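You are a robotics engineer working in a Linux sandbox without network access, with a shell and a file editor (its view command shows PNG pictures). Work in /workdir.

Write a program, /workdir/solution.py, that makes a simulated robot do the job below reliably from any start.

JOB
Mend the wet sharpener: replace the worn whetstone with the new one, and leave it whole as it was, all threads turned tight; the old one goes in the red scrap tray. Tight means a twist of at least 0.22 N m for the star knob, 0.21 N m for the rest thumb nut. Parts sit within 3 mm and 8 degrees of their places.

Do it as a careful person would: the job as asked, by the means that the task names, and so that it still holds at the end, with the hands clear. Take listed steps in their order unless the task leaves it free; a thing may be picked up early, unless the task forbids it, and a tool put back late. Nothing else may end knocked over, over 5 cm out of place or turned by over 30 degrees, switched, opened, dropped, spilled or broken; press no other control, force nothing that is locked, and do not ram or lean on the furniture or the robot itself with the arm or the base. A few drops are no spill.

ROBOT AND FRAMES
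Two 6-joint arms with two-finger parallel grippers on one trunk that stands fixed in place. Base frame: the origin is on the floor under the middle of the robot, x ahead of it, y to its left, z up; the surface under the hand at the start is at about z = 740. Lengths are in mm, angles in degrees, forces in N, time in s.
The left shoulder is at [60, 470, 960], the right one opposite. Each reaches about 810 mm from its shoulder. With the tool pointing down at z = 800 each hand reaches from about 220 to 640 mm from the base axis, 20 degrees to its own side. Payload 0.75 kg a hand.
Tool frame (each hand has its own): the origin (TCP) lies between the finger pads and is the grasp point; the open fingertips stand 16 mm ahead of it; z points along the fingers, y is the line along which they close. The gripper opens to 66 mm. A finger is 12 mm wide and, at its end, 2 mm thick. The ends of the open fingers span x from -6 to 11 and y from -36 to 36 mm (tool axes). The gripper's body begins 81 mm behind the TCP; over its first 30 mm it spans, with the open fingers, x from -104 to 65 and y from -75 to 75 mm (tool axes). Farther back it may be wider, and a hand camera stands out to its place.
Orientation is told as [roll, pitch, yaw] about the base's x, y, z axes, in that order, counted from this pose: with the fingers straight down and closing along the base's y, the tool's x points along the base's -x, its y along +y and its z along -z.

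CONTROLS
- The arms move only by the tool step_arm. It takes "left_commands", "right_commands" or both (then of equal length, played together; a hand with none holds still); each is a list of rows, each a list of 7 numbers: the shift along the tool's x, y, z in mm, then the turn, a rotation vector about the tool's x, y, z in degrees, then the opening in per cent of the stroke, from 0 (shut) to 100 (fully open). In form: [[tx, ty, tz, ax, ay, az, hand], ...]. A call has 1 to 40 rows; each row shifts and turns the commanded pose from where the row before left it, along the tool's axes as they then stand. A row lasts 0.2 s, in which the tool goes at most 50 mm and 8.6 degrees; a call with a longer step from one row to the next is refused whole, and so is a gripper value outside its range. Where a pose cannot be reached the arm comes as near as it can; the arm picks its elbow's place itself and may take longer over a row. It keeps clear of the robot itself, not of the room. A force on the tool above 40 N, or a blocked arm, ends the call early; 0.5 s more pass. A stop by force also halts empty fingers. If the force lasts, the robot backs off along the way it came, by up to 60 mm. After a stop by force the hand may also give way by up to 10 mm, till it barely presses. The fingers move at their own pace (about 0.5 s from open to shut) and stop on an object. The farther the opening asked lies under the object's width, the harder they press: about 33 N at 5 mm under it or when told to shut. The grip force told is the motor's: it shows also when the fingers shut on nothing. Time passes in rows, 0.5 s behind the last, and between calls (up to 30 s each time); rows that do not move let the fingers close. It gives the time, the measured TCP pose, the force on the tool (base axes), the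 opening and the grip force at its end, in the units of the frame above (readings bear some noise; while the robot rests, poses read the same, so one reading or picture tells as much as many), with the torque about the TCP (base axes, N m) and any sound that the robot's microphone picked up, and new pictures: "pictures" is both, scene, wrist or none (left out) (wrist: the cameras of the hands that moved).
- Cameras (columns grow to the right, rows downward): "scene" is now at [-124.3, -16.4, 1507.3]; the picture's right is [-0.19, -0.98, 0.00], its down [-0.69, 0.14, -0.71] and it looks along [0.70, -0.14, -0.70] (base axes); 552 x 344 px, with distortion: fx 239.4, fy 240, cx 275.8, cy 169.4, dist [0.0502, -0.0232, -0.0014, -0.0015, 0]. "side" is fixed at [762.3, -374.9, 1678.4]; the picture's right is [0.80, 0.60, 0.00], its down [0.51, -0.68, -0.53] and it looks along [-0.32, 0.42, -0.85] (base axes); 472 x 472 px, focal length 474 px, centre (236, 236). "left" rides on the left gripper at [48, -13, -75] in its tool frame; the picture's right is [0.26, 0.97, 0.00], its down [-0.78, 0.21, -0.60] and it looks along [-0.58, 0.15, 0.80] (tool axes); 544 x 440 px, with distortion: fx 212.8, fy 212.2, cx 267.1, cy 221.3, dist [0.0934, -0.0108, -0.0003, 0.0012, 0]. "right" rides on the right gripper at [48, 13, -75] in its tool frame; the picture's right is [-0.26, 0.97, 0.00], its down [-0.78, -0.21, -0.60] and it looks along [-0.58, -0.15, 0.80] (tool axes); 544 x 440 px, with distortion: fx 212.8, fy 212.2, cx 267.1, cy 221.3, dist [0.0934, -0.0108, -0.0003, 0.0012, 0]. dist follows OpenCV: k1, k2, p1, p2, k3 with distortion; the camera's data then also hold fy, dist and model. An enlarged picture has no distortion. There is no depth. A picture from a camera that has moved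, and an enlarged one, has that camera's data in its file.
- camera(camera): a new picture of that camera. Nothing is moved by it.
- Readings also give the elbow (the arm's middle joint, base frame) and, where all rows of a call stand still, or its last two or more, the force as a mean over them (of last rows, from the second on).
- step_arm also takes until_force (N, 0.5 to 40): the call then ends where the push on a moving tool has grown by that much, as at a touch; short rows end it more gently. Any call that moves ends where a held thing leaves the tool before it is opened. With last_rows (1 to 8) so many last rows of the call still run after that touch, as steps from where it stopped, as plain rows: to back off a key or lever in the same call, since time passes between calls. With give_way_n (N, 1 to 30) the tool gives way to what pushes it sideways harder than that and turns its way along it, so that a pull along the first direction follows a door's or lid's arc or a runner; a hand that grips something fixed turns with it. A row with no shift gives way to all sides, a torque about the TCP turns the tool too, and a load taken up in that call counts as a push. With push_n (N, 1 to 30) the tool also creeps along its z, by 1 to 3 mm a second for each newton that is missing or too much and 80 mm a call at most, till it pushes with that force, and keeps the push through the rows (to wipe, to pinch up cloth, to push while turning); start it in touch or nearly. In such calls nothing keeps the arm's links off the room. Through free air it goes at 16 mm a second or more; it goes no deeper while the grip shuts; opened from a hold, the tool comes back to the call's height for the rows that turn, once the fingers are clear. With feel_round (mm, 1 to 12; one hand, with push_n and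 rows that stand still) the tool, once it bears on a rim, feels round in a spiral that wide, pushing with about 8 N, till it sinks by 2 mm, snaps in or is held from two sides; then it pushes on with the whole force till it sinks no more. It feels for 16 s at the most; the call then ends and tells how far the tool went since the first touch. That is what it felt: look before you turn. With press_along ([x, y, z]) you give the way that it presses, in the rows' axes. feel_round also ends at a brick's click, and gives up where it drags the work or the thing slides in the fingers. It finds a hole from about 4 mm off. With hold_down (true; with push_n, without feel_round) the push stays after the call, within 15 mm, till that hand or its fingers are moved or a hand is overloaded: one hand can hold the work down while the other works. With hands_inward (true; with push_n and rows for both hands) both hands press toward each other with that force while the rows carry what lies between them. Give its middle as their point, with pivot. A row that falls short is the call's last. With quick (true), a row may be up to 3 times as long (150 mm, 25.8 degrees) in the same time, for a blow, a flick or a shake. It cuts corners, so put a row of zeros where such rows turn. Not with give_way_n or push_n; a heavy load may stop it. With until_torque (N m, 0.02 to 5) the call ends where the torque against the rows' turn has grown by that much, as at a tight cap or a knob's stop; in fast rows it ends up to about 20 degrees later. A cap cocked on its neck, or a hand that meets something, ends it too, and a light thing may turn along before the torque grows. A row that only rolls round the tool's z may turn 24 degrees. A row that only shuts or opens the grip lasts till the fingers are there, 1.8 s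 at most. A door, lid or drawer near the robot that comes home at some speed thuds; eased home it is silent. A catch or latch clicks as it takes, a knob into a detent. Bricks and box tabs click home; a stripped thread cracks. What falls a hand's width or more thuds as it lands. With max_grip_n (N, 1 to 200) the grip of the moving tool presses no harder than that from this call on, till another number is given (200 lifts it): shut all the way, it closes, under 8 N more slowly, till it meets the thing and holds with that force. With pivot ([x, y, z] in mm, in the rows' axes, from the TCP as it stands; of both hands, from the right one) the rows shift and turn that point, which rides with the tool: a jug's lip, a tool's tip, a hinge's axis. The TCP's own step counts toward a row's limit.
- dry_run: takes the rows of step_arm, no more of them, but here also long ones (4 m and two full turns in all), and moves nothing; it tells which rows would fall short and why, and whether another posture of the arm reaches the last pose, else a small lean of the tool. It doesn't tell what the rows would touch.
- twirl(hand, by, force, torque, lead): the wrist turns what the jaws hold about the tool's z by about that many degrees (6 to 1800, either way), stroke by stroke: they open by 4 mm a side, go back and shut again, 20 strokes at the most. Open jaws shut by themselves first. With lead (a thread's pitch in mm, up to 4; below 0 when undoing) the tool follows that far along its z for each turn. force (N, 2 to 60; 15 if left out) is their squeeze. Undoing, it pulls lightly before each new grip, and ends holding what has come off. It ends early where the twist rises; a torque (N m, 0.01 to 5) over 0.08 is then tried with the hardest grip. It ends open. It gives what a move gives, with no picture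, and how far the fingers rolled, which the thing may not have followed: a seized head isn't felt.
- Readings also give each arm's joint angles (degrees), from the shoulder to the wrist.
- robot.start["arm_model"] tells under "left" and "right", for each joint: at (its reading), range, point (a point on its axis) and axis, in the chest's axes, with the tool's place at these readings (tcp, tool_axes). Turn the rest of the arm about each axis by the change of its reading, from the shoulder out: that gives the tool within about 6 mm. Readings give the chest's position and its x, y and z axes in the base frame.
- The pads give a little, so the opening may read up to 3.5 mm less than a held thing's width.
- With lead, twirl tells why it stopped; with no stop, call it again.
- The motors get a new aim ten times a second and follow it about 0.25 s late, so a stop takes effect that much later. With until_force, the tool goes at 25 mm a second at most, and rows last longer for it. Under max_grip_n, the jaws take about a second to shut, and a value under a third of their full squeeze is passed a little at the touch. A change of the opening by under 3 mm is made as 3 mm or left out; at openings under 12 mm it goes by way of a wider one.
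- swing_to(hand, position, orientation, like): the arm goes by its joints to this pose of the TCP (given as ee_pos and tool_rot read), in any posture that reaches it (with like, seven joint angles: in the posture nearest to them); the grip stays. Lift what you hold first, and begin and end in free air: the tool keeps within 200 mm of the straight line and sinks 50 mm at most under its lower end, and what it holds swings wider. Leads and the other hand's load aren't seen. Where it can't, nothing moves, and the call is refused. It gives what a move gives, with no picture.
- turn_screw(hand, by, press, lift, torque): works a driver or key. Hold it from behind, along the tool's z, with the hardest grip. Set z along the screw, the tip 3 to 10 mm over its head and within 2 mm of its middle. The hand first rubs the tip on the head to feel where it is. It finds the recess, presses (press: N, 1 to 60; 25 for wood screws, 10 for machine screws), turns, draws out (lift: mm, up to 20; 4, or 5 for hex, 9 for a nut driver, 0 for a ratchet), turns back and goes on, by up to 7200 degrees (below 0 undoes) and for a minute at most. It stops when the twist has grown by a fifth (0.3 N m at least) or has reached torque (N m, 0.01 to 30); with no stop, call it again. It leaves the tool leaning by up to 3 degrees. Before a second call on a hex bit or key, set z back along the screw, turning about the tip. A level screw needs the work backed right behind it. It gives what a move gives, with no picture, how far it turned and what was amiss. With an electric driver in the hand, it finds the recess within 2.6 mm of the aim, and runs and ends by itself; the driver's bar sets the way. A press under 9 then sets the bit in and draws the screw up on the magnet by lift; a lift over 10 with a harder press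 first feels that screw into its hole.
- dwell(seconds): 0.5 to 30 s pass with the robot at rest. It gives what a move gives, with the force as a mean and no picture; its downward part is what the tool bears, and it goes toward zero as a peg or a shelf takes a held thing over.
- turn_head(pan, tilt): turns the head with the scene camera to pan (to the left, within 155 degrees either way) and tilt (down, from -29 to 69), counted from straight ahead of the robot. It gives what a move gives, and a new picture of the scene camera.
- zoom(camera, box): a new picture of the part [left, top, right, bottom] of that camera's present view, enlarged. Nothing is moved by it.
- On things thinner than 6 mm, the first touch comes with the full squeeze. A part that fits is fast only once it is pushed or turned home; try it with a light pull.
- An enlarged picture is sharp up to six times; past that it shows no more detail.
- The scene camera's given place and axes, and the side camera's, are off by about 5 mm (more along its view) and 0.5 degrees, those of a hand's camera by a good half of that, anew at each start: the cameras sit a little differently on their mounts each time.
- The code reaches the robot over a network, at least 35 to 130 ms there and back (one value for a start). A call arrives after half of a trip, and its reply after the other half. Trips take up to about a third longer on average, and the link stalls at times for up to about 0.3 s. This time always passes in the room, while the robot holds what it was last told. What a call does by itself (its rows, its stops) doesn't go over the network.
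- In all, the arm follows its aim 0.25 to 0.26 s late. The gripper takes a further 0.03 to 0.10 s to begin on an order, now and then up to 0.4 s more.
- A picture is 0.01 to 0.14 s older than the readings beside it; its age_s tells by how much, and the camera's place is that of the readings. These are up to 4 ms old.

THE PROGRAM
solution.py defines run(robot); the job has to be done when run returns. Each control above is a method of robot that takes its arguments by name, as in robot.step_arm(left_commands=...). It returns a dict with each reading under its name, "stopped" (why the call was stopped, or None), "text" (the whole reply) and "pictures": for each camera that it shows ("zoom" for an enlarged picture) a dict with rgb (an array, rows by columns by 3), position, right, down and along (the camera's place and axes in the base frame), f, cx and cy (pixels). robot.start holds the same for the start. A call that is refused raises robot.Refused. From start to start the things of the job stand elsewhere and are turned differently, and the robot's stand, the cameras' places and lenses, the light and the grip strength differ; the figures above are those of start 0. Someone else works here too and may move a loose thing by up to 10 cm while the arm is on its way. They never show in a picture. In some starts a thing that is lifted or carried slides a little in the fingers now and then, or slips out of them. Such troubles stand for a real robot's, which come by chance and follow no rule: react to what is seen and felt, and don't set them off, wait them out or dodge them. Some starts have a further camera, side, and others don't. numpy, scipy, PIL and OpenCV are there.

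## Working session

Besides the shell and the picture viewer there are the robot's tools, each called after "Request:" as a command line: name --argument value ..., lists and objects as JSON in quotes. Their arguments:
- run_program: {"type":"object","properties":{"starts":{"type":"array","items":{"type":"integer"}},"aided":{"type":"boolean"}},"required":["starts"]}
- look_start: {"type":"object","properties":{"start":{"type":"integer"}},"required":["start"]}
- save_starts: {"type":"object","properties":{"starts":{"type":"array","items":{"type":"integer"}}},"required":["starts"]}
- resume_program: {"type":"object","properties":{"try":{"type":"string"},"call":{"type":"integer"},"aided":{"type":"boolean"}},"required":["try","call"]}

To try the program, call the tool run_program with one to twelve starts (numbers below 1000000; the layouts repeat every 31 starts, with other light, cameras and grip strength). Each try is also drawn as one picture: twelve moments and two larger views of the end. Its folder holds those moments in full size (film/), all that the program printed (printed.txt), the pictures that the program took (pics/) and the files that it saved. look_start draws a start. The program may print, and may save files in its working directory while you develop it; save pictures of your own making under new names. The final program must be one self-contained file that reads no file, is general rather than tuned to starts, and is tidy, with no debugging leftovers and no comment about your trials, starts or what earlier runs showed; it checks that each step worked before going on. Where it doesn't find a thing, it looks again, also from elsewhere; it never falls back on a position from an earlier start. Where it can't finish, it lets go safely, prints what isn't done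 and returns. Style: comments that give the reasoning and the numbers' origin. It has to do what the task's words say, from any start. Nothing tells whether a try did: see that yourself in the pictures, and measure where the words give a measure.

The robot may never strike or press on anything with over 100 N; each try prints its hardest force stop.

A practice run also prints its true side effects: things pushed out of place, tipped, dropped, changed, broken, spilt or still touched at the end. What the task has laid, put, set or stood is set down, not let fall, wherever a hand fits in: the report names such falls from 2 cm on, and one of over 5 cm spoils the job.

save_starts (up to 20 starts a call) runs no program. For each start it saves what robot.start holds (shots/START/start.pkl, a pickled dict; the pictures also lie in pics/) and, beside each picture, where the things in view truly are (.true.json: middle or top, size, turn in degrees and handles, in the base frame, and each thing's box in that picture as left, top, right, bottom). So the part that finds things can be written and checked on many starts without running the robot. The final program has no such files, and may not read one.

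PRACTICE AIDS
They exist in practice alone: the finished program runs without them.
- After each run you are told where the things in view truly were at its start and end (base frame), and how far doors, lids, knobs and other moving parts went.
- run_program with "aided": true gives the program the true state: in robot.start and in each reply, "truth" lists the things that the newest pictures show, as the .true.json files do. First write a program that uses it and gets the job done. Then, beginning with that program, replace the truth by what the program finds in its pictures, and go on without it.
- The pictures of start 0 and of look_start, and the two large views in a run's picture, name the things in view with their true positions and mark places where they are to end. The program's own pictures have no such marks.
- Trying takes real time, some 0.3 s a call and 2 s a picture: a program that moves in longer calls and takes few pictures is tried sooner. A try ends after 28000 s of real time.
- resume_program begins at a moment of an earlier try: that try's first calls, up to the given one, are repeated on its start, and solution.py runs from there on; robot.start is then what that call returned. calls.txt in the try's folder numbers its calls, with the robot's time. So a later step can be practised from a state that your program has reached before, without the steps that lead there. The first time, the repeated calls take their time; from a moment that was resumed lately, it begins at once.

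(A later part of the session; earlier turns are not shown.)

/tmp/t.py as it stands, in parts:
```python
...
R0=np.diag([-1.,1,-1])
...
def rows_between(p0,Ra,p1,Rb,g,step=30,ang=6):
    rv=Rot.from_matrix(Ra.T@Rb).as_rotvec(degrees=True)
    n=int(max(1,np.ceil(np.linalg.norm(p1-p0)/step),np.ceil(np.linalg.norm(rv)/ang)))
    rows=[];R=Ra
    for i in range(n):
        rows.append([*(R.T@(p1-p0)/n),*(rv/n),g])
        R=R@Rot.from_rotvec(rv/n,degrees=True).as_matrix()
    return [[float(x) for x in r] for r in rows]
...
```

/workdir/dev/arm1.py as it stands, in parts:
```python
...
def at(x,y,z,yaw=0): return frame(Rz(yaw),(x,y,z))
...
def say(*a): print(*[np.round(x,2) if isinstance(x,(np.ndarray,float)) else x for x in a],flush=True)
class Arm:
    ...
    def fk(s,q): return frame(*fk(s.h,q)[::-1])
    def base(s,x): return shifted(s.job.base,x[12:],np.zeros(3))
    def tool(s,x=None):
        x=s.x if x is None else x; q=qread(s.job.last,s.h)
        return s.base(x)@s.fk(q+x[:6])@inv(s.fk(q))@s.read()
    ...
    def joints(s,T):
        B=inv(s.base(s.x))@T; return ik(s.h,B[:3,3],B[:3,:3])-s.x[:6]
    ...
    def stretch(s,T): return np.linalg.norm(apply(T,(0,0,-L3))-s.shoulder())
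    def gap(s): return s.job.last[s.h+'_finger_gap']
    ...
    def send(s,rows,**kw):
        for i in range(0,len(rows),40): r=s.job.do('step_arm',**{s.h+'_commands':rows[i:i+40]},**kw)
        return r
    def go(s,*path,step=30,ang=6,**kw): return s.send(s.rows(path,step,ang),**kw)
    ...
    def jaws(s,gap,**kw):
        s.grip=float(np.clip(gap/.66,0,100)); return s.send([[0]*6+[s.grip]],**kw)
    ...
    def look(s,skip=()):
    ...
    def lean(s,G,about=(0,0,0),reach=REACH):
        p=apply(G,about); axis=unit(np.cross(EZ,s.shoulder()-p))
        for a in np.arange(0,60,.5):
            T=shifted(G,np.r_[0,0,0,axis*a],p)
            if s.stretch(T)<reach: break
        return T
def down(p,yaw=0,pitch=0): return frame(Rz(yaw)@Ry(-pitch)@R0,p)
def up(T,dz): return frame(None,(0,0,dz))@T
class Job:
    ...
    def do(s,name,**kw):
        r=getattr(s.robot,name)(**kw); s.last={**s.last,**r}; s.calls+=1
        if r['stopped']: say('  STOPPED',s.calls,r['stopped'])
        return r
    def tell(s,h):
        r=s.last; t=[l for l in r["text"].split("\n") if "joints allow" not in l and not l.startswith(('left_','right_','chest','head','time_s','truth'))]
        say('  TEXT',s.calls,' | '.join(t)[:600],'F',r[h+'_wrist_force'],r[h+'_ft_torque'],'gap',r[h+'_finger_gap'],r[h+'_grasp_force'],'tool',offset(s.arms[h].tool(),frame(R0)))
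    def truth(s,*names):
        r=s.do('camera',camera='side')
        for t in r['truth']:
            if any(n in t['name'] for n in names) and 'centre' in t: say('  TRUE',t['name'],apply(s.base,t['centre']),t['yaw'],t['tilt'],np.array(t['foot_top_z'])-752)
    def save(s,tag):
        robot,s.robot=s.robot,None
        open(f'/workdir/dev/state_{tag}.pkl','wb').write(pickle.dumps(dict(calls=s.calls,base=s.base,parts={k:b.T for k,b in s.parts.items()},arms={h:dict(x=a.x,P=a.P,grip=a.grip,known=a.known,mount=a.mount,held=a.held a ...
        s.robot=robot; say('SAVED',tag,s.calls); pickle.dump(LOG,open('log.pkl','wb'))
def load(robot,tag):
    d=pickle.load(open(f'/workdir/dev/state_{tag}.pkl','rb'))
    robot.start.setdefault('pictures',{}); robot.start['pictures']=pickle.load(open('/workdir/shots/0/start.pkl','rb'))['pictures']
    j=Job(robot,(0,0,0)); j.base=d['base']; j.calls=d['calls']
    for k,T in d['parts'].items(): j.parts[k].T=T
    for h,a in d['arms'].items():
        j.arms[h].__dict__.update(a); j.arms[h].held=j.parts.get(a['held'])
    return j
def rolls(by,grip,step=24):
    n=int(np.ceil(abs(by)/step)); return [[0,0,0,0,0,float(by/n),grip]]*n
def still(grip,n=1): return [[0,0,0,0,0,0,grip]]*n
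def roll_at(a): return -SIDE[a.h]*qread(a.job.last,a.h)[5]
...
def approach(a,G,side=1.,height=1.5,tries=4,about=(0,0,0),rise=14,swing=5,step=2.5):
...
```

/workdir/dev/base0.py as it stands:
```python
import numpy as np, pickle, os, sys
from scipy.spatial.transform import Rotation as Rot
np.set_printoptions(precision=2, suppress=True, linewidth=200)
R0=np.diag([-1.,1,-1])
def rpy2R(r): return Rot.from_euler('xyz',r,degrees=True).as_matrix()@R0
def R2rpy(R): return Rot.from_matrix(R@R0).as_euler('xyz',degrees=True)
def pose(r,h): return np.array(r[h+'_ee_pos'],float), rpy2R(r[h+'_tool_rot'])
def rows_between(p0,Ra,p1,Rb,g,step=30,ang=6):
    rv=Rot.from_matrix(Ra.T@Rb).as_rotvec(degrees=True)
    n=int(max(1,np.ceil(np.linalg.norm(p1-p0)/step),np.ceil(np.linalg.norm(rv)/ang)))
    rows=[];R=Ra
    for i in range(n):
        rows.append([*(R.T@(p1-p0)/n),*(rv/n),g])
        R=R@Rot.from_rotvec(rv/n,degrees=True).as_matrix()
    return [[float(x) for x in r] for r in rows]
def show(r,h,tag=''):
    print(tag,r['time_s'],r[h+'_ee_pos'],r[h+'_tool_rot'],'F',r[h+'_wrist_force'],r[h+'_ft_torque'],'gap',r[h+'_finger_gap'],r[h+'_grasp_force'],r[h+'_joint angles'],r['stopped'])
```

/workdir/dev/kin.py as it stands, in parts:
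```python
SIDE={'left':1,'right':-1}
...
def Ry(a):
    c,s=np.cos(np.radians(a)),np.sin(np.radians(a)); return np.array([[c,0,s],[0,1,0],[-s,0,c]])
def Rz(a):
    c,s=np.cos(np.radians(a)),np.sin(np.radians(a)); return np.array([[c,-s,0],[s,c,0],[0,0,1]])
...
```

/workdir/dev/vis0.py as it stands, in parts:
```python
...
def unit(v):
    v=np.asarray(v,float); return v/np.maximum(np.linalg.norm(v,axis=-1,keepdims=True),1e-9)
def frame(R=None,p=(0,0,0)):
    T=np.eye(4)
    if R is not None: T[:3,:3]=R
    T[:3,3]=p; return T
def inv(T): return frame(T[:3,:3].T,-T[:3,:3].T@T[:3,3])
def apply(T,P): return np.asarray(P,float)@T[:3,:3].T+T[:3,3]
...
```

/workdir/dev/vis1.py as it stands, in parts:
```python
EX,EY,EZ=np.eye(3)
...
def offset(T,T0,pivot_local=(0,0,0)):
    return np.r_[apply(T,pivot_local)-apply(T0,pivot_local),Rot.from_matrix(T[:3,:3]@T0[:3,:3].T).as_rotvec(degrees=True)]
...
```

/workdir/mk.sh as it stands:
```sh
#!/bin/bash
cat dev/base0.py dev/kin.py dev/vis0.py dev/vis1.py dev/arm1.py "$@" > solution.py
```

Request:
resume_program --try "016_start0" --call 194 --aided true

```text
start 0: the program ran to its end; ended at 407 s after 33 calls; force stops 0; side effects: tool rest is still touched; rest nut is still touched; picture: runs/017_start0/film.png
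truly, at the start (base frame, mm): new whetstone middle [500.0, 325.0, 774.0], turned -90.0 degrees; stone flange middle [415.0, 50.0, 864.0], turned -90.0 degrees; tool rest middle [368.0, 50.0, 874.0], turned -90.0 degrees; drip feeder middle [507.0, 50.0, 891.0], turned -90.0 degrees; star knob middle [415.0, 50.0, 881.0], turned -90.0 degrees; rest thumb nut middle [368.0, 145.0, 881.0], turned -90.0 degrees; rest thumb nut middle [368.0, -45.0, 881.0], turned -90.0 degrees; worn whetstone middle [415.0, 50.0, 847.0], turned -90.0 degrees; red scrap tray top [485.0, -225.0, 756.0], turned 90.0 degrees; wet sharpener middle [440.0, 50.0, 820.0], turned -90.0 degrees; sharpener board middle [445.0, 50.0, 752.0], turned -90.0 degrees; red scrap tray middle [485.0, -225.0, 763.0], turned -90.0 degrees
truly, at the end (base frame, mm): new whetstone middle [500.0, 325.0, 774.0], turned -90.0 degrees; stone flange middle [415.0, 50.0, 864.0], turned -90.0 degrees; tool rest middle [368.0, 50.0, 874.0], turned -90.0 degrees; drip feeder middle [362.0, 390.0, 788.0], turned -90.0 degrees; star knob middle [415.0, 50.0, 881.0], turned -90.0 degrees; rest thumb nut middle [368.0, 145.0, 887.0], turned -98.0 degrees; rest thumb nut middle [368.0, -45.0, 881.0], turned -90.0 degrees; worn whetstone middle [415.0, 50.0, 847.0], turned -90.0 degrees; red scrap tray top [485.0, -225.0, 756.0], turned 90.0 degrees; wet sharpener middle [440.0, 50.0, 820.0], turned -90.0 degrees; sharpener board middle [445.0, 50.0, 752.0], turned -90.0 degrees; red scrap tray middle [485.0, -225.0, 763.0], turned -90.0 degrees; sharpener leaflet middle [751.0, 140.0, 873.0], turned -100.0 degrees
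  approach [-5.6 -0.1 -8.9] [-0.5  1.3 -5.1] [ 0.5 -0.4 -0.4] [ 0.5  -0.38 -0.44  0.1  -0.18  0.36]
TEST [-0.    0.88  4.44] [0.8, 0.3, 0.5] 332.8
TEST [  0.89   0.34 -10.33] [6.9, -11.8, 5.1] 351.0
  approach [ -7.6   0.4 -10. ] [-0.6 -0.   0.4] [-0.62 -0.    0.4  -0.06  0.09 -0.23]
TEST [1.12 0.5  3.6 ] [0.7, -0.2, 0.3] 358.1
TEST [  0.3    0.67 -12.02] [11.4, -2.9, 5.2] 376.1
  approach [-5.8  0.2 -5.2] [0.3 0.2 0.5] [ 0.31  0.23  0.52 -0.08  0.04 -0.13]
  TEXT 209  F [-0.9, 1.0, 1.6] [0.04, 0.06, -0.05] gap 48.1 0.1 tool [-47.11  94.97 141.48   0.07  -0.05  20.13]
  TEXT 210  F [-0.1, -0.4, 1.9] [0.03, 0.01, -0.03] gap 48.1 0.0 tool [-47.59  94.88 139.65   0.32  -0.19 115.42]
SAVED nut8 210
  TEXT 212  F [1.2, 0.0, 0.0] [-0.17, -0.01, 0.11] gap 25.9 33.0 tool [-47.58  95.05 138.19   0.26  -0.55 156.93]
318.7
  TRUE rest thumb nut [-47.  95. 135.] 16.0 0 [127. 143.]
  TRUE rest thumb nut [-47. -95. 129.] -90.0 0 [121. 137.]
  STOPPED 216 stopped in row 6 (left hand): the torque grew by the amount asked; the commanded pose is now the measured one
  TEXT 216 stopped in row 6 (left hand): the torque grew by the amount asked; the commanded pose is now the measured one F [-0.2, 0.5, 0.5] [-0.35, 0.08, -0.16] gap 25.7 32.6 tool [-47.58  95.08 137.46   0.43   0.11  20.5 ]
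95.5
SAVED nut9 216
-63.7 [0.0, -0.06, 0.1]
-62.5 [-0.16, 0.07, 0.1]
-60.0 [-0.05, -0.08, 0.1]
-58.2 [-0.16, 0.04, 0.15]
-55.8 [-0.09, -0.11, 0.12]
-54.2 [-0.12, -0.08, 0.21]
-52.2 [-0.14, -0.14, 0.15]
-50.3 [0.01, 0.02, 0.13]
-48.4 [0.01, -0.02, 0.18]
-46.3 [-0.15, -0.16, 0.13]
  TRUE rest thumb nut [-47.  95. 135.] -98.0 0 [127. 143.]
  TRUE rest thumb nut [-47. -95. 129.] -90.0 0 [121. 137.]
213.48
```

```bash
cd /workdir; head -22 runs/017*/printed.txt | cut -c1-250
```

```text
  approach [-5.6 -0.1 -8.9] [-0.5  1.3 -5.1] [ 0.5 -0.4 -0.4] [ 0.5  -0.38 -0.44  0.1  -0.18  0.36]
TEST [-0.    0.88  4.44] [0.8, 0.3, 0.5] 332.8
TEST [  0.89   0.34 -10.33] [6.9, -11.8, 5.1] 351.0
  approach [ -7.6   0.4 -10. ] [-0.6 -0.   0.4] [-0.62 -0.    0.4  -0.06  0.09 -0.23]
TEST [1.12 0.5  3.6 ] [0.7, -0.2, 0.3] 358.1
TEST [  0.3    0.67 -12.02] [11.4, -2.9, 5.2] 376.1
  approach [-5.8  0.2 -5.2] [0.3 0.2 0.5] [ 0.31  0.23  0.52 -0.08  0.04 -0.13]
  TEXT 209  F [-0.9, 1.0, 1.6] [0.04, 0.06, -0.05] gap 48.1 0.1 tool [-47.11  94.97 141.48   0.07  -0.05  20.13]
  TEXT 210  F [-0.1, -0.4, 1.9] [0.03, 0.01, -0.03] gap 48.1 0.0 tool [-47.59  94.88 139.65   0.32  -0.19 115.42]
SAVED nut8 210
  TEXT 212  F [1.2, 0.0, 0.0] [-0.17, -0.01, 0.11] gap 25.9 33.0 tool [-47.58  95.05 138.19   0.26  -0.55 156.93]
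318.7
  TRUE rest thumb nut [-47.  95. 135.] 16.0 0 [127. 143.]
  TRUE rest thumb nut [-47. -95. 129.] -90.0 0 [121. 137.]
  STOPPED 216 stopped in row 6 (left hand): the torque grew by the amount asked; the commanded pose is now the measured one
  TEXT 216 stopped in row 6 (left hand): the torque grew by the amount asked; the commanded pose is now the measured one F [-0.2, 0.5, 0.5] [-0.35, 0.08, -0.16] gap 25.7 32.6 tool [-47.58  95.08 137.46   0.43   0.11  20.5 ]
95.5
SAVED nut9 216
-63.7 [0.0, -0.06, 0.1]
-62.5 [-0.16, 0.07, 0.1]
-60.0 [-0.05, -0.08, 0.1]
-58.2 [-0.16, 0.04, 0.15]
```

```bash
cd /workdir; cat > dev/e7.py <<'E'
def run(robot):
    j=load(robot,'nut9'); a=j.arms['left']; b=j.arms['right']; P=j.parts; t=time.time()
    a.jaws(45); O=a.grip
    def level(z):
        T=a.tool(); e=np.array([-46.8,95.2,z])-T[:3,3]; say('  level',e); return [[*map(float,T[:3,:3].T@e),0,0,0,O]]
    a.send(level(143)+rolls(-160-roll_at(a),O))
    for i in range(8):
        a.send(level(143)+still(0)); r0=roll_at(a)
        r=a.send(rolls(320,0),until_torque=.25); j.tell('left'); say(roll_at(a)-r0)
        if r['stopped']: break
        a.send(still(O)+rolls(-320,O)); a.grip=O
    a.grip=0; j.save('nut10'); j.truth('nut')
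    for i in range(12):
        r=a.send(rolls(2,0)+still(0,2)); say(roll_at(a),r['left_ft_torque'])
        if abs(r['left_ft_torque'][2])>.6: break
    j.tell('left'); j.truth('nut'); say(time.time()-t)
    for i in range(16):
        r=a.send(rolls(-2,0)+still(0,2)); say(roll_at(a),r['left_ft_torque'])
    j.truth('nut')
    a.jaws(45); r=j.do('twirl',hand='left',by=180,lead=1.25,force=30,torque=.35); j.tell('left'); j.truth('nut'); j.save('nut11')
E
./mk.sh dev/e7.py
```

```text
(no output)
```

Request:
resume_program --try "017_start0" --call 216 --aided true

```text
start 0: the program ran to its end; ended at 496 s after 53 calls; force stops 0; side effects: none; picture: runs/018_start0/film.png
truly, at the start (base frame, mm): new whetstone middle [500.0, 325.0, 774.0], turned -90.0 degrees; stone flange middle [415.0, 50.0, 864.0], turned -90.0 degrees; tool rest middle [368.0, 50.0, 874.0], turned -90.0 degrees; drip feeder middle [507.0, 50.0, 891.0], turned -90.0 degrees; star knob middle [415.0, 50.0, 881.0], turned -90.0 degrees; rest thumb nut middle [368.0, 145.0, 881.0], turned -90.0 degrees; rest thumb nut middle [368.0, -45.0, 881.0], turned -90.0 degrees; worn whetstone middle [415.0, 50.0, 847.0], turned -90.0 degrees; red scrap tray top [485.0, -225.0, 756.0], turned 90.0 degrees; wet sharpener middle [440.0, 50.0, 820.0], turned -90.0 degrees; sharpener board middle [445.0, 50.0, 752.0], turned -90.0 degrees; red scrap tray middle [485.0, -225.0, 763.0], turned -90.0 degrees
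truly, at the end (base frame, mm): new whetstone middle [500.0, 325.0, 774.0], turned -90.0 degrees; stone flange middle [415.0, 50.0, 864.0], turned -90.0 degrees; tool rest middle [368.0, 50.0, 874.0], turned -90.0 degrees; drip feeder middle [362.0, 390.0, 788.0], turned -90.0 degrees; star knob middle [415.0, 50.0, 881.0], turned -90.0 degrees; rest thumb nut middle [368.0, 145.0, 881.0], turned -49.0 degrees; rest thumb nut middle [368.0, -45.0, 881.0], turned -90.0 degrees; worn whetstone middle [415.0, 50.0, 847.0], turned -90.0 degrees; red scrap tray top [485.0, -225.0, 756.0], turned 90.0 degrees; wet sharpener middle [440.0, 50.0, 820.0], turned -90.0 degrees; sharpener board middle [445.0, 50.0, 752.0], turned -90.0 degrees; red scrap tray middle [485.0, -225.0, 763.0], turned -90.0 degrees; sharpener leaflet middle [751.0, 140.0, 873.0], turned -100.0 degrees
 gap 27.3 31.5 tool [-45.95  94.68 141.84   0.77  -0.85 156.88]
318.9
  level [-0.28 -0.13  0.57]
  TEXT 226  F [1.4, -2.5, 0.0] [0.19, -0.01, 0.08] gap 27.5 32.6 tool [-46.91  95.21 142.35   1.04  -0.93 156.69]
319.3
  level [ 0.04  0.28 -0.05]
  TEXT 229  F [0.5, -0.7, -0.4] [0.07, -0.15, 0.06] gap 27.0 33.0 tool [-47.03  95.   142.84   1.    -1.06 156.79]
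318.9
  level [-0.18  0.18 -0.56]
  TEXT 232  F [-0.7, -0.4, -0.1] [0.15, -0.02, 0.04] gap 27.8 33.5 tool [-46.92  95.11 143.35   0.87  -1.02 156.89]
319.0
  level [-0.28  0.2  -0.07]
  STOPPED 235 stopped in row 10 (left hand): the torque grew by the amount asked; the commanded pose is now the measured one
  TEXT 235 stopped in row 10 (left hand): the torque grew by the amount asked; the commanded pose is now the measured one F [0.9, 1.2, 3.6] [0.14, 0.04, -0.34] gap 27.0 33.0 tool [-47.78  96.85 143.03   0.47   1.23 -66.51]
182.6
SAVED nut10 235
  TRUE rest thumb nut [-47.  95. 129.] -52.0 0 [121. 137.]
  TRUE rest thumb nut [-47. -95. 129.] -90.0 0 [121. 137.]
22.5 [0.16, 0.02, 0.27]
24.3 [0.11, 0.0, 0.24]
26.5 [0.04, 0.17, 0.34]
28.2 [0.07, 0.17, 0.42]
29.9 [-0.07, 0.11, 0.43]
32.6 [0.12, -0.12, 0.43]
34.3 [0.08, -0.14, 0.44]
36.3 [0.1, -0.2, 0.39]
38.3 [0.05, -0.19, 0.4]
40.6 [0.01, -0.09, 0.24]
42.3 [0.09, -0.11, 0.27]
44.0 [0.1, -0.12, 0.42]
  TEXT 248  F [-1.9, 1.9, 1.9] [0.1, -0.12, 0.42] gap 27.3 32.7 tool [-47.07  98.34 142.86   0.46   1.39 -87.93]
  TRUE rest thumb nut [-47.  95. 129.] -55.0 0 [121. 137.]
  TRUE rest thumb nut [-47. -95. 129.] -90.0 0 [121. 137.]
167.95
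43.7 [-0.03, 0.07, -0.13]
42.2 [-0.02, -0.08, -0.25]
40.4 [-0.07, 0.11, -0.49]
38.5 [0.1, 0.2, -0.48]
35.9 [-0.04, 0.17, -0.38]
33.9 [-0.09, 0.13, -0.33]
31.9 [-0.11, 0.17, -0.31]
29.9 [-0.09, 0.13, -0.27]
27.7 [-0.04, 0.1, -0.19]
26.0 [-0.09, 0.18, -0.17]
23.6 [-0.06, 0.13, -0.13]
21.8 [-0.1, 0.14, -0.09]
19.8 [-0.03, 0.05, -0.13]
17.7 [-0.11, 0.08, -0.12]
15.8 [-0.11, 0.11, -0.09]
13.8 [-0.06, 0.05, -0.08]
  TRUE rest thumb nut [-47.  95. 129.] -29.0 0 [121. 137.]
  TRUE rest thumb nut [-47. -95. 129.] -90.0 0 [121. 137.]
  STOPPED 268 the twist at the wrist rose to the torque asked for
  TEXT 268 fingers rolled: 29.0 | strokes: 2 | stopped: the twist at the wrist rose to the torque asked for F [0.8, 1.3, 0.4] [0.04, 0.05, -0.01] gap 42.9 0.0 tool [-48.33  95.64 141.82   0.33   0.84 -37.91]
  TRUE rest thumb nut [-47.  95. 129.] -49.0 0 [121. 137.]
  TRUE rest thumb nut [-47. -95. 129.] -90.0 0 [121. 137.]
SAVED nut11 269
```

```bash
cd /workdir; head -22 runs/018*/printed.txt | cut -c1-250
```

```text
  level [ 0.97 -0.28  5.24]
  level [ 1.35 -1.1   3.75]
  TEXT 220  F [-1.5, 0.9, -2.4] [-0.03, -0.12, 0.08] gap 27.0 32.8 tool [-48.    95.51 140.75   1.24  -1.25 156.78]
319.1
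  level [-0.16  1.2   1.07]
  TEXT 223  F [2.1, -2.5, -1.1] [0.05, -0.1, 0.03] gap 27.3 31.5 tool [-45.95  94.68 141.84   0.77  -0.85 156.88]
318.9
  level [-0.28 -0.13  0.57]
  TEXT 226  F [1.4, -2.5, 0.0] [0.19, -0.01, 0.08] gap 27.5 32.6 tool [-46.91  95.21 142.35   1.04  -0.93 156.69]
319.3
  level [ 0.04  0.28 -0.05]
  TEXT 229  F [0.5, -0.7, -0.4] [0.07, -0.15, 0.06] gap 27.0 33.0 tool [-47.03  95.   142.84   1.    -1.06 156.79]
318.9
  level [-0.18  0.18 -0.56]
  TEXT 232  F [-0.7, -0.4, -0.1] [0.15, -0.02, 0.04] gap 27.8 33.5 tool [-46.92  95.11 143.35   0.87  -1.02 156.89]
319.0
  level [-0.28  0.2  -0.07]
  STOPPED 235 stopped in row 10 (left hand): the torque grew by the amount asked; the commanded pose is now the measured one
  TEXT 235 stopped in row 10 (left hand): the torque grew by the amount asked; the commanded pose is now the measured one F [0.9, 1.2, 3.6] [0.14, 0.04, -0.34] gap 27.0 33.0 tool [-47.78  96.85 143.03   0.47   1.23 -66.51]
182.6
SAVED nut10 235
  TRUE rest thumb nut [-47.  95. 129.] -52.0 0 [121. 137.]
```

```bash
cd /workdir; cat >> dev/arm1.py <<'E'
def qrows(a,qs):
    A=a.fk(a.joints(a.tool())); rows=[]
    for q in qs:
        B=a.fk(q); rows+=rows_between(A[:3,3],A[:3,:3],B[:3,3],B[:3,:3],a.grip,48,8.4); A=B
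    return rows
def glide(a,A,B,step=30,ang=6):
    qa,qb=a.joints(a.lean(A)),a.joints(a.lean(B))
    n=int(np.ceil(max(np.linalg.norm(B[:3,3]-A[:3,3])/step,np.abs(qb-qa)[3:].max()/ang,1))); qs=[]
    for t in np.arange(1,n+1)/n:
        z=unit(A[:3,2]*(1-t)+B[:3,2]*t); y=unit(np.cross(z,EX))
        q=a.joints(a.lean(frame(np.stack([np.cross(y,z),y,z],1),A[:3,3]*(1-t)+B[:3,3]*t)))
        q[5]=qa[5]*(1-t)+qb[5]*t; qs.append(q)
    return qs
def travel(a,G,height):
    A=a.tool(); pts=[A,up(A,max(0,height-A[2,3])),up(G,max(0,height-G[2,3])),G]; qs=[]
    for i,(p,q) in enumerate(zip(pts,pts[1:])):
        if np.abs(p-q).max()>1e-6: qs+=glide(a,p,q,30 if i==1 else 20)
    a.send(qrows(a,qs))
def take(a,part,G,gap,lift,height=200):
    a.grip=gap/.66; travel(a,up(G,30),height); a.look()
    approach(a,G,swing=3); a.look(); a.jaws(0); a.job.tell(a.h)
    a.held=part; a.inhand=inv(a.tool())@part.T
    a.go(a.lean(up(G,lift)),step=5); a.job.tell(a.h); v=a.look()
def park(a,T,gap,height=200):
    D=T@inv(a.inhand); travel(a,up(D,22),height); a.look()
    approach(a,up(D,5),2,2,tries=2); e=offset(D,a.tool()); a.go(up(a.tool(),e[2]-2),step=1.5); a.job.tell(a.h)
    p=a.held; p.T=a.tool()@a.inhand; p.T[2,3]=T[2,3]; a.held=None; a.jaws(gap); a.go(up(a.tool(),45),step=10); a.look()
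def level(a,p):
    T=a.tool(); e=p-T[:3,3]; return [[*map(float,T[:3,:3].T@np.clip(e,-4,4)),0,0,0,a.grip]]
def unscrew(a,part,G,gap,strokes,span=320):
    a.grip=O=gap/.66; travel(a,up(G,30),200); a.look(); approach(a,G,swing=3); a.look(); p=G[:3,3]
    a.send(level(a,a.tool()[:3,3]+[0,0,3])+rolls(span/2-roll_at(a),O))
    for i in range(strokes):
        say('  off',p-a.tool()[:3,3]); a.send(level(a,p)+still(0)); r=a.job.last; g=r[a.h+'_finger_gap']
        r=a.send(rolls(-span,0)+still(0)+still(O)+rolls(span,O)); say('  stroke',g)
        if part.name=='knob': a.job.truth('knob')
def wait(a):
    a.grip=100; travel(a,a.base(a.x)@down((260,540*SIDE[a.h],1040)),220)
E
cat > dev/e8.py <<'E'
def run(robot):
    j=load(robot,'nut'); a=j.arms['left']; b=j.arms['right']; P=j.parts; t=time.time()
    unscrew(a,P['nutL'],down((-47,95,143),20),45,7); P['nutL'].T=at(-47,95,128); a.send(rolls(-160-45,a.grip))
    take(a,P['nutL'],down((-47,95,149),0),45,22); park(a,at(-95,275,0),45); wait(a)
    b.go(b.lean(down((-70,-120,230),-20))); b.look(); b.go(b.lean(down((-70,-110,210),30))); b.look()
    unscrew(b,P['nutR'],down((-47,-95,143),0),45,7); P['nutR'].T=at(-47,-95,128); b.send(rolls(-160+45,b.grip))
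    take(b,P['nutR'],down((-47,-95,149),0),45,22); park(b,at(-80,-250,0),45); wait(b); j.truth('nut','rest'); j.save('rest')
    take(a,P['rest'],down((-47,5,139.5),-90),24,36); j.truth('rest'); j.do('zoom',camera='side',box=[130,130,290,290])
    park(a,at(-30,205,0,90),24); j.truth('rest'); j.save('knob')
    unscrew(a,P['knob'],down((0,0,141),0),52,8,288); a.look(); j.save('knob2'); say(time.time()-t)
E
./mk.sh dev/e8.py
```

```text
(no output)
```

Request:
resume_program --try "011_start0" --call 35 --aided true

```text
start 0: the program ran to its end; ended at 403 s after 156 calls; force stops 0; side effects: none; picture: runs/019_start0/film.png
truly, at the start (base frame, mm): new whetstone middle [500.0, 325.0, 774.0], turned -90.0 degrees; stone flange middle [415.0, 50.0, 864.0], turned -90.0 degrees; tool rest middle [368.0, 50.0, 874.0], turned -90.0 degrees; drip feeder middle [507.0, 50.0, 891.0], turned -90.0 degrees; star knob middle [415.0, 50.0, 881.0], turned -90.0 degrees; rest thumb nut middle [368.0, 145.0, 881.0], turned -90.0 degrees; rest thumb nut middle [368.0, -45.0, 881.0], turned -90.0 degrees; worn whetstone middle [415.0, 50.0, 847.0], turned -90.0 degrees; red scrap tray top [485.0, -225.0, 756.0], turned 90.0 degrees; wet sharpener middle [440.0, 50.0, 820.0], turned -90.0 degrees; sharpener board middle [445.0, 50.0, 752.0], turned -90.0 degrees; red scrap tray middle [485.0, -225.0, 763.0], turned -90.0 degrees
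truly, at the end (base frame, mm): new whetstone middle [500.0, 334.0, 774.0], turned -91.0 degrees; stone flange middle [415.0, 50.0, 864.0], turned -90.0 degrees; tool rest middle [383.0, 260.0, 761.0], turned 0.0 degrees; drip feeder middle [362.0, 390.0, 788.0], turned -90.0 degrees; star knob middle [415.0, 50.0, 889.0], turned 33.0 degrees; rest thumb nut middle [319.0, 326.0, 760.0], turned -27.0 degrees; rest thumb nut middle [338.0, -200.0, 760.0], turned -28.0 degrees; worn whetstone middle [415.0, 50.0, 847.0], turned -90.0 degrees; red scrap tray top [485.0, -225.0, 756.0], turned 90.0 degrees; wet sharpener middle [440.0, 50.0, 820.0], turned -90.0 degrees; sharpener board middle [445.0, 50.0, 752.0], turned -90.0 degrees; red scrap tray middle [485.0, -225.0, 763.0], turned -90.0 degrees; sharpener leaflet middle [751.0, 140.0, 873.0], turned -100.0 degrees
-1.3  0.2  0.5] [ 0.7 -0.2  1.6] [ 0.3  0.3 -1. ] [ 0.25  0.29 -0.97 -0.11 -0.06 -0.  ]
  look 140 0.9 707 innov [ 0.36 -0.17  0.3   0.09  0.09 -0.04] left [ 0.13 -0.08  0.12  0.04  0.05 -0.03]
  TEXT 141  F [0.0, -0.5, 7.8] [0.3, 0.1, -0.05] gap 5.4 32.6 tool [-47.19   4.68 139.39   0.15   0.25 -90.03]
  TEXT 142  F [4.3, -6.1, -5.3] [-0.11, -0.17, -0.06] gap 5.4 32.8 tool [-48.1    5.55 154.73   0.3    1.4  -89.76]
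  look 143 0.94 420 innov [-0.06 -0.88  0.19  0.27 -0.06  0.07] left [-0.11 -0.73  0.09  0.26 -0.04  0.07]
  TRUE tool rest [-48.   1. 138.] -90.0 1 [127. 149.]
  TRUE rest thumb nut [-96. 276.   8.] -27.0 0 [ 0. 16.]
  TRUE rest thumb nut [ -77. -250.    8.] -28.0 0 [ 0. 16.]
  look 147 0.73 38 innov [-0.09 -0.24 -0.01 -0.05 -0.12  0.16] left [-0.06 -0.09  0.02 -0.02 -0.1   0.12]
  approach [-2.9  2.  -2.8] [ 1.5 -4.2  2. ] [ 1.42 -3.79  2.27 -0.26 -0.49 -0.4 ]
  TEXT 152  F [-3.4, 1.9, 8.6] [0.01, 0.31, -0.14] gap 5.4 33.1 tool [-35.59 209.48  26.14   0.28   0.85   0.66]
  look 155 0.69 239 innov [-0.01 -0.88 -0.56  0.37 -0.01  0.05] left [-0.02 -0.76 -0.53  0.36 -0.02  0.03]
  TRUE tool rest [-32. 210.   9.] 0.0 0 [ 0. 19.]
  TRUE rest thumb nut [-96. 276.   8.] -27.0 0 [ 0. 16.]
  TRUE rest thumb nut [ -77. -250.    8.] -28.0 0 [ 0. 16.]
SAVED knob 156
  look 158 0.9 953 innov [ 0.21 -0.65 -0.02  0.15  0.13  0.04] left [ 0.23 -0.28  0.07  0.08  0.09  0.04]
  approach [ 0.4 -0.9  2.7] [-0.9  1.1 -2.4] [ 1.8 -0.1  6.2] [ 0.1  1.6 -2. ] [ 1.63 -0.03  4.03 -0.29 -0.44  0.05]
  look 165 0.92 939 innov [ 0.29  0.23  0.08  0.    0.11 -0.03] left [ 0.13  0.06  0.08 -0.    0.07 -0.02]
  off [ 0.96 -1.48  4.66]
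  stroke 33.2
  TRUE star knob [  0.   0. 130.] -163.0 0 [120. 141.]
  off [-0.15 -0.53  0.5 ]
  stroke 33.2
  TRUE star knob [  0.   0. 131.] 124.0 0 [121. 142.]
  off [ 1.03 -0.55 -0.7 ]
  stroke 33.5
  TRUE star knob [  0.   0. 132.] 49.0 0 [122. 143.]
  off [-0.63  0.91 -4.08]
  stroke 33.5
  TRUE star knob [  0.   0. 133.] -26.0 0 [123. 144.]
  off [ 0.94  0.35 -0.69]
  stroke 33.8
  TRUE star knob [  0.   0. 134.] -102.0 0 [124. 145.]
  off [-0.54  0.77  0.16]
  stroke 33.5
  TRUE star knob [  0.   0. 135.] -177.0 0 [125. 146.]
  off [0.37 0.04 1.28]
  stroke 32.4
  TRUE star knob [  0.   0. 136.] 109.0 0 [126. 147.]
  off [-0.05 -0.85  0.48]
  stroke 32.1
  TRUE star knob [  0.   0. 137.] 33.0 0 [126. 147.]
  look 191 0.84 780 innov [-0.18  0.32  0.18 -0.23 -0.21 -0.1 ] left [-0.21  0.12  0.04 -0.08 -0.12 -0.07]
SAVED knob2 191
494.67
```

```bash
cd /workdir; grep -v 'look\|stroke' runs/019*/printed.txt | cut -c1-200 | head -60
```

```text
  approach [-1.1 -0.  -0.2] [-1.2  0.1  1.7] [ 0.  -1.   2.2] [-0.4  0.3 -0.9] [-0.43  0.26 -0.88  0.28  0.08 -0.2 ]
  off [ 0.07 -1.85 -0.97]
  off [ 0.39  0.14 -1.23]
  off [-0.72  0.76 -1.26]
  off [0.5  0.95 0.55]
  off [0.1  0.27 1.15]
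  off [ 0.22 -0.13  0.44]
  off [-0.29  0.18 -0.57]
  approach [-2.2 -1.  -0.4] [-0.9 -2.5  1.8] [-0.6  0.4 -0.8] [-0.61  0.42 -0.77  0.06 -0.1  -0.44]
  TEXT 67  F [0.8, 0.1, 5.2] [0.07, 0.05, 0.02] gap 27.8 32.8 tool [-46.19  94.51 149.13   0.19  -0.25   0.5 ]
  TEXT 68  F [0.8, 0.9, -2.3] [-0.01, 0.0, -0.01] gap 27.8 33.2 tool [-49.56  96.75 157.76   1.19   1.31  -0.01]
  approach [-0.4 -3.3  2.2] [ 1.  -1.6 -0.3] [ 1.   -1.56 -0.25 -0.   -0.27 -0.24]
  TEXT 75  F [-1.5, 2.1, 7.2] [0.13, 0.09, 0.03] gap 27.8 33.2 tool [-95.05 275.53  20.3    0.15   0.05   0.81]
  fingers 1.0 98 [ 1.33  1.83 -5.13  0.   -0.   -0.  ]
  approach [-0.  -1.2  0. ] [-0.4  2.1  3.7] [-1.4  0.7  0.4] [-0.9  0.6  1.4] [-0.16  0.04  0.54  0.1  -0.15 -0.04]
  off [0.41 0.45 0.91]
  off [ 2.59  0.97 -0.55]
  off [-0.31 -0.54 -3.08]
  off [-2.08 -1.61 -2.57]
  off [-0.16  1.26  0.48]
  off [ 0.51  0.66 -0.22]
  off [ 0.7  -0.72  0.65]
  approach [ 0.3 -2.  -6.8] [ 1.8 -1.5 -4.7] [-0.6 -1.  -0.6] [-0.8  0.8 -0.5] [ 0.05  0.35  0.88  0.01 -0.09 -0.02]
  TEXT 118  F [1.5, 3.0, 5.4] [-0.1, 0.09, -0.04] gap 27.8 33.2 tool [-48.32 -94.9  146.4   -0.12   0.39   0.32]
  TEXT 119  F [-1.1, 0.1, -2.3] [0.02, 0.0, 0.03] gap 27.8 32.8 tool [-49.55 -99.42 155.26  -1.62   1.19   0.29]
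  approach [ 2.4 -1.4  1.3] [ 2.   1.9 -0. ] [-0.11  0.89 -0.24 -0.24 -0.08 -0.14]
  TEXT 127  F [-2.1, -2.2, 5.1] [-0.09, 0.05, -0.01] gap 27.8 33.3 tool [ -80.82 -250.58   17.65    0.22    0.37    0.46]
  TRUE tool rest [-47.   0. 122.] -90.0 0 [113. 132.]
  TRUE rest thumb nut [-96. 276.   8.] -27.0 0 [ 0. 16.]
  TRUE rest thumb nut [ -77. -250.    8.] -28.0 0 [ 0. 16.]
SAVED rest 132
  approach [-0.9 -0.8 -1. ] [-1.3  0.2  0.5] [ 0.7 -0.2  1.6] [ 0.3  0.3 -1. ] [ 0.25  0.29 -0.97 -0.11 -0.06 -0.  ]
  TEXT 141  F [0.0, -0.5, 7.8] [0.3, 0.1, -0.05] gap 5.4 32.6 tool [-47.19   4.68 139.39   0.15   0.25 -90.03]
  TEXT 142  F [4.3, -6.1, -5.3] [-0.11, -0.17, -0.06] gap 5.4 32.8 tool [-48.1    5.55 154.73   0.3    1.4  -89.76]
  TRUE tool rest [-48.   1. 138.] -90.0 1 [127. 149.]
  TRUE rest thumb nut [-96. 276.   8.] -27.0 0 [ 0. 16.]
  TRUE rest thumb nut [ -77. -250.    8.] -28.0 0 [ 0. 16.]
  approach [-2.9  2.  -2.8] [ 1.5 -4.2  2. ] [ 1.42 -3.79  2.27 -0.26 -0.49 -0.4 ]
  TEXT 152  F [-3.4, 1.9, 8.6] [0.01, 0.31, -0.14] gap 5.4 33.1 tool [-35.59 209.48  26.14   0.28   0.85   0.66]
  TRUE tool rest [-32. 210.   9.] 0.0 0 [ 0. 19.]
  TRUE rest thumb nut [-96. 276.   8.] -27.0 0 [ 0. 16.]
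  TRUE rest thumb nut [ -77. -250.    8.] -28.0 0 [ 0. 16.]
SAVED knob 156
  approach [ 0.4 -0.9  2.7] [-0.9  1.1 -2.4] [ 1.8 -0.1  6.2] [ 0.1  1.6 -2. ] [ 1.63 -0.03  4.03 -0.29 -0.44  0.05]
  off [ 0.96 -1.48  4.66]
  TRUE star knob [  0.   0. 130.] -163.0 0 [120. 141.]
  off [-0.15 -0.53  0.5 ]
  TRUE star knob [  0.   0. 131.] 124.0 0 [121. 142.]
  off [ 1.03 -0.55 -0.7 ]
  TRUE star knob [  0.   0. 132.] 49.0 0 [122. 143.]
  off [-0.63  0.91 -4.08]
  TRUE star knob [  0.   0. 133.] -26.0 0 [123. 144.]
  off [ 0.94  0.35 -0.69]
  TRUE star knob [  0.   0. 134.] -102.0 0 [124. 145.]
  off [-0.54  0.77  0.16]
  TRUE star knob [  0.   0. 135.] -177.0 0 [125. 146.]
  off [0.37 0.04 1.28]
  TRUE star knob [  0.   0. 136.] 109.0 0 [126. 147.]
  off [-0.05 -0.85  0.48]
  TRUE star knob [  0.   0. 137.] 33.0 0 [126. 147.]
```

```bash
cd /workdir; cat > sheet.py <<'E'
import sys,pickle,numpy as np
from PIL import Image,ImageDraw
L=pickle.load(open(sys.argv[1],'rb')); want=[int(x) for x in sys.argv[2:]]
if not want: print([(l['call'],l['held']) for l in L]); sys.exit()
ims=[l for l in L if l['call'] in want]; W=Image.new('RGB',(544*3,440*((len(ims)+2)//3)))
for i,l in enumerate(ims):
    im=Image.fromarray(l['pic']['rgb']); ImageDraw.Draw(im).text((4,4),str(l['call']),fill=(255,255,0)); W.paste(im,(i%3*544,i//3*440))
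W.save('v/a.png')
E
python sheet.py runs/019_start0/log.pkl; python sheet.py runs/019_start0/log.pkl 140 143 147 155 158 191
```

```text
[(37, None), (43, None), (61, None), (66, None), (69, 'nutL'), (71, 'nutL'), (78, None), (81, None), (83, None), (85, None), (92, None), (110, None), (117, None), (120, 'nutR'), (122, 'nutR'), (130, None), (134, None), (140, None), (143, 'rest'), (147, 'rest'), (155, None), (158, None), (165, None), (191, None)]
```

View /workdir/v/a.png

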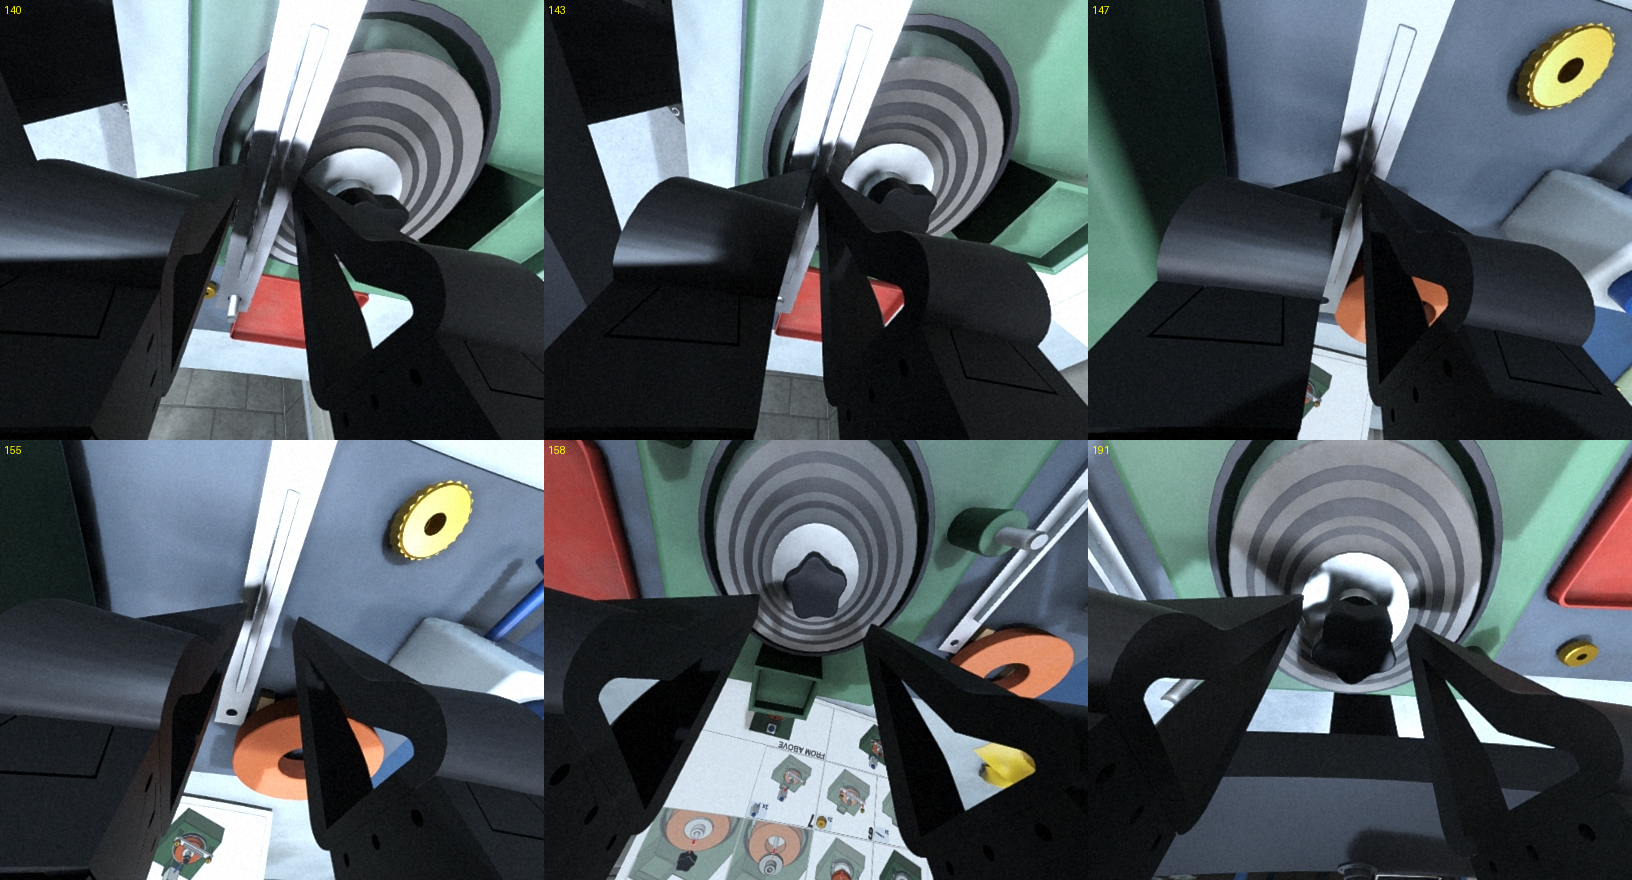

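```bash
cd /workdir; cat >> dev/arm1.py <<'E'
def rise(a,z,about=(0,0,0),step=4):
    G=a.tool(); G=up(G,z-apply(G,about)[2])
    for i in range(5):
        if apply(a.tool(),about)[2]>z-4: break
        a.go(a.lean(G,about,600),step=step)
    say('  rise',i,offset(G,a.tool(),about),a.job.last[a.h+'_wrist_force'],a.gap())
def take(a,part,G,gap,lift,height=200):
    a.grip=gap/.66; travel(a,up(G,30),height); a.look()
    approach(a,G,swing=3); a.look(); a.jaws(0); a.job.tell(a.h)
    a.held=part; a.inhand=inv(a.tool())@part.T
    rise(a,part.T[2,3]+lift,a.inhand[:3,3]); v=a.look()
def wall(yaw,pitch,side,z=15):
    R=Rz(yaw)@Ry(-pitch)@R0
    return frame(R,side*45*R[:,1]+z*EZ-R@(3,0,11))
E
cat > dev/e9.py <<'E'
def run(robot):
    j=load(robot,'knob2'); a=j.arms['left']; b=j.arms['right']; P=j.parts; t=time.time()
    P['new'].T=at(85,284,12); P['rest'].T=at(-32,210,0,90)
    a.send(rolls(-144-50,a.grip)); P['knob'].T=at(0,0,126)
    take(a,P['knob'],down((0,0,148),0),52,25); j.truth('knob'); park(a,at(50,372,0),52); j.truth('knob')
    travel(a,down((-20,0,185),0),200); a.look(); j.do('zoom',camera='left',box=[200,60,400,220])
    take(a,P['flange'],down((0,0,127),0),42,42); j.truth('flange'); park(a,at(140,360,0),42); j.truth('flange')
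    travel(a,a.lean(down((-30,0,185),0,15)),200); a.look(); j.do('zoom',camera='left',box=[170,60,400,240]); wait(a); j.save('stone')
    S=P['worn']; G=S.T@wall(-34,0,-1); say(G[:3,3],b.stretch(G))
    take(b,S,G,46,62); j.truth('worn'); j.save('stone2')
    travel(b,up(at(70,-275,4)@inv(b.inhand),30),190); b.look(); j.truth('worn'); park(b,at(70,-275,4),50,60); j.truth('worn'); wait(b)
    for p,y,pt in (((-20,10,190),0,10),((10,30,170),-50,10),((0,0,170),40,10)):
        travel(a,a.lean(down(p,y,pt)),190); a.look()
    j.save('stone3')
E
./mk.sh dev/e9.py
```

```text
(no output)
```

Request:
resume_program --try "019_start0" --call 191 --aided true

```text
start 0: the program ran to its end; ended at 541 s after 82 calls; force stops 0; side effects: none; picture: runs/020_start0/film.png
truly, at the start (base frame, mm): new whetstone middle [500.0, 325.0, 774.0], turned -90.0 degrees; stone flange middle [415.0, 50.0, 864.0], turned -90.0 degrees; tool rest middle [368.0, 50.0, 874.0], turned -90.0 degrees; drip feeder middle [507.0, 50.0, 891.0], turned -90.0 degrees; star knob middle [415.0, 50.0, 881.0], turned -90.0 degrees; rest thumb nut middle [368.0, 145.0, 881.0], turned -90.0 degrees; rest thumb nut middle [368.0, -45.0, 881.0], turned -90.0 degrees; worn whetstone middle [415.0, 50.0, 847.0], turned -90.0 degrees; red scrap tray top [485.0, -225.0, 756.0], turned 90.0 degrees; wet sharpener middle [440.0, 50.0, 820.0], turned -90.0 degrees; sharpener board middle [445.0, 50.0, 752.0], turned -90.0 degrees; red scrap tray middle [485.0, -225.0, 763.0], turned -90.0 degrees
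truly, at the end (base frame, mm): new whetstone middle [500.0, 328.0, 774.0], turned -91.0 degrees; stone flange middle [555.0, 408.0, 759.0], turned -95.0 degrees; tool rest middle [383.0, 260.0, 761.0], turned 0.0 degrees; drip feeder middle [362.0, 390.0, 788.0], turned -90.0 degrees; star knob middle [465.0, 424.0, 762.0], turned 34.0 degrees; rest thumb nut middle [319.0, 326.0, 760.0], turned -27.0 degrees; rest thumb nut middle [338.0, -200.0, 760.0], turned -28.0 degrees; worn whetstone middle [408.0, 40.0, 851.0], turned -91.0 degrees; red scrap tray top [485.0, -225.0, 756.0], turned 90.0 degrees; wet sharpener middle [440.0, 50.0, 820.0], turned -90.0 degrees; sharpener board middle [445.0, 50.0, 752.0], turned -90.0 degrees; red scrap tray middle [485.0, -225.0, 763.0], turned -90.0 degrees; sharpener leaflet middle [751.0, 140.0, 873.0], turned -100.0 degrees
.02  0.12] left [ 0.06 -0.3   0.04  0.07  0.    0.07]
  TRUE stone flange [ -1.   3. 153.] -91.0 1 [146. 161.]
  look 228 0.85 87 innov [-2.89  3.49  0.08 -0.13 -0.36  0.85] left [-1.82  1.09 -0.14 -0.22 -0.33  0.8 ]
  approach [ 1.7 -2.9  1.7] [1.9 0.3 1.8] [ 1.86  0.27  1.82 -0.19 -0.39  0.11]
  TEXT 232  F [-3.2, 0.8, 2.4] [0.02, -0.01, 0.03] gap 25.1 32.8 tool [139.   359.99  21.9    0.26   0.26  -0.2 ]
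  look 235 0.4 50 innov [-2.43 -1.07 -2.36 -0.26 -1.27  0.84] left [-2.43 -1.07 -2.36 -0.26 -1.27  0.84]
  TRUE stone flange [140. 358.   7.] -95.0 0 [ 0. 14.]
  look 238 0.87 848 innov [-0.83 -2.1  -0.58  0.24  0.05  0.07] left [-0.01 -0.72 -0.16  0.16  0.    0.09]
SAVED stone 240
[-22.68 -38.98 111.  ] 587.21
  look 242 0.91 768 innov [-0.96 -0.42 -0.81 -0.16 -0.08 -0.2 ] left [-0.19  0.11 -0.1  -0.04 -0.08 -0.1 ]
  approach [ 0.8 -0.7  1.9] [ 0.7 -1.7 -5.9] [ 1.8 -1.3 -2.9] [ 0.5 -2.7 -8.9] [ 0.18  0.33  2.1   0.17  0.05 -0.04]
  look 249 0.89 736 innov [ 1.51  1.06  0.3  -0.16  0.36 -0.02] left [ 0.5   0.43  0.15 -0.11  0.21  0.03]
  TEXT 250  F [2.0, 2.9, 5.5] [-0.18, 0.18, 0.01] gap 38.9 33.2 tool [-21.94 -38.64 108.57  -0.03   0.3  -33.84]
  STOPPED 251 stopped in row 9 (right hand): the held thing left the tool; the commanded pose is now the measured one
  rise 2 [ 0.34  1.76 -1.2  -0.36  0.36  0.07] [-3.4, -4.0, -0.4] 0.0
  look 253 0.95 166 innov [-1.16 -0.56 -0.    0.14 -0.08  0.05] left [-0.5  -0.66 -0.06  0.11 -0.09 -0.02]
  TRUE worn whetstone [ -7. -10.  99.] -91.0 6 [ 80. 118.]
SAVED stone2 254
  look 256 0.56 37 innov [ 1.44  2.69 -1.81 -0.94 -0.04  0.58] left [ 0.05  2.35 -1.35 -0.84  0.    0.49]
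  TRUE worn whetstone [ -7. -10.  99.] -91.0 6 [ 80. 118.]
  look 259 0.94 61 innov [ 1.39  3.66  0.56 -0.86 -0.04  0.39] left [ 0.42  3.62  0.66 -0.78  0.03  0.34]
  approach [ 0.8 -1.3 -1.1] [ 0.81 -1.28 -1.13  0.01 -0.04  0.08]
  TEXT 262  F [-1.0, 0.4, 0.9] [-0.07, 0.03, -0.03] gap 0.0 24.6 tool [  47.64 -312.31   25.79   -0.02    0.44  -33.91]
  look 265 0.19 133 innov [-0.6   3.46 -1.6  -1.14 -0.11  0.29] left [-0.6   3.46 -1.6  -1.14 -0.11  0.29]
  TRUE worn whetstone [ -7. -10.  99.] -91.0 6 [ 80. 118.]
  look 269 0.73 316 innov [ 0.21 -0.51  0.75 -0.01  0.05  0.13] left [ 0.18 -0.36  0.3   0.03  0.06  0.09]
  look 271 0.74 295 innov [-0.2   0.71  0.61 -0.05  0.03 -0.01] left [-0.06  0.29  0.11 -0.03  0.02 -0.01]
  look 273 0.83 366 innov [-0.78 -0.41 -0.23  0.01 -0.29 -0.18] left [-0.57 -0.12 -0.28  0.04 -0.18 -0.08]
SAVED stone3 273
```

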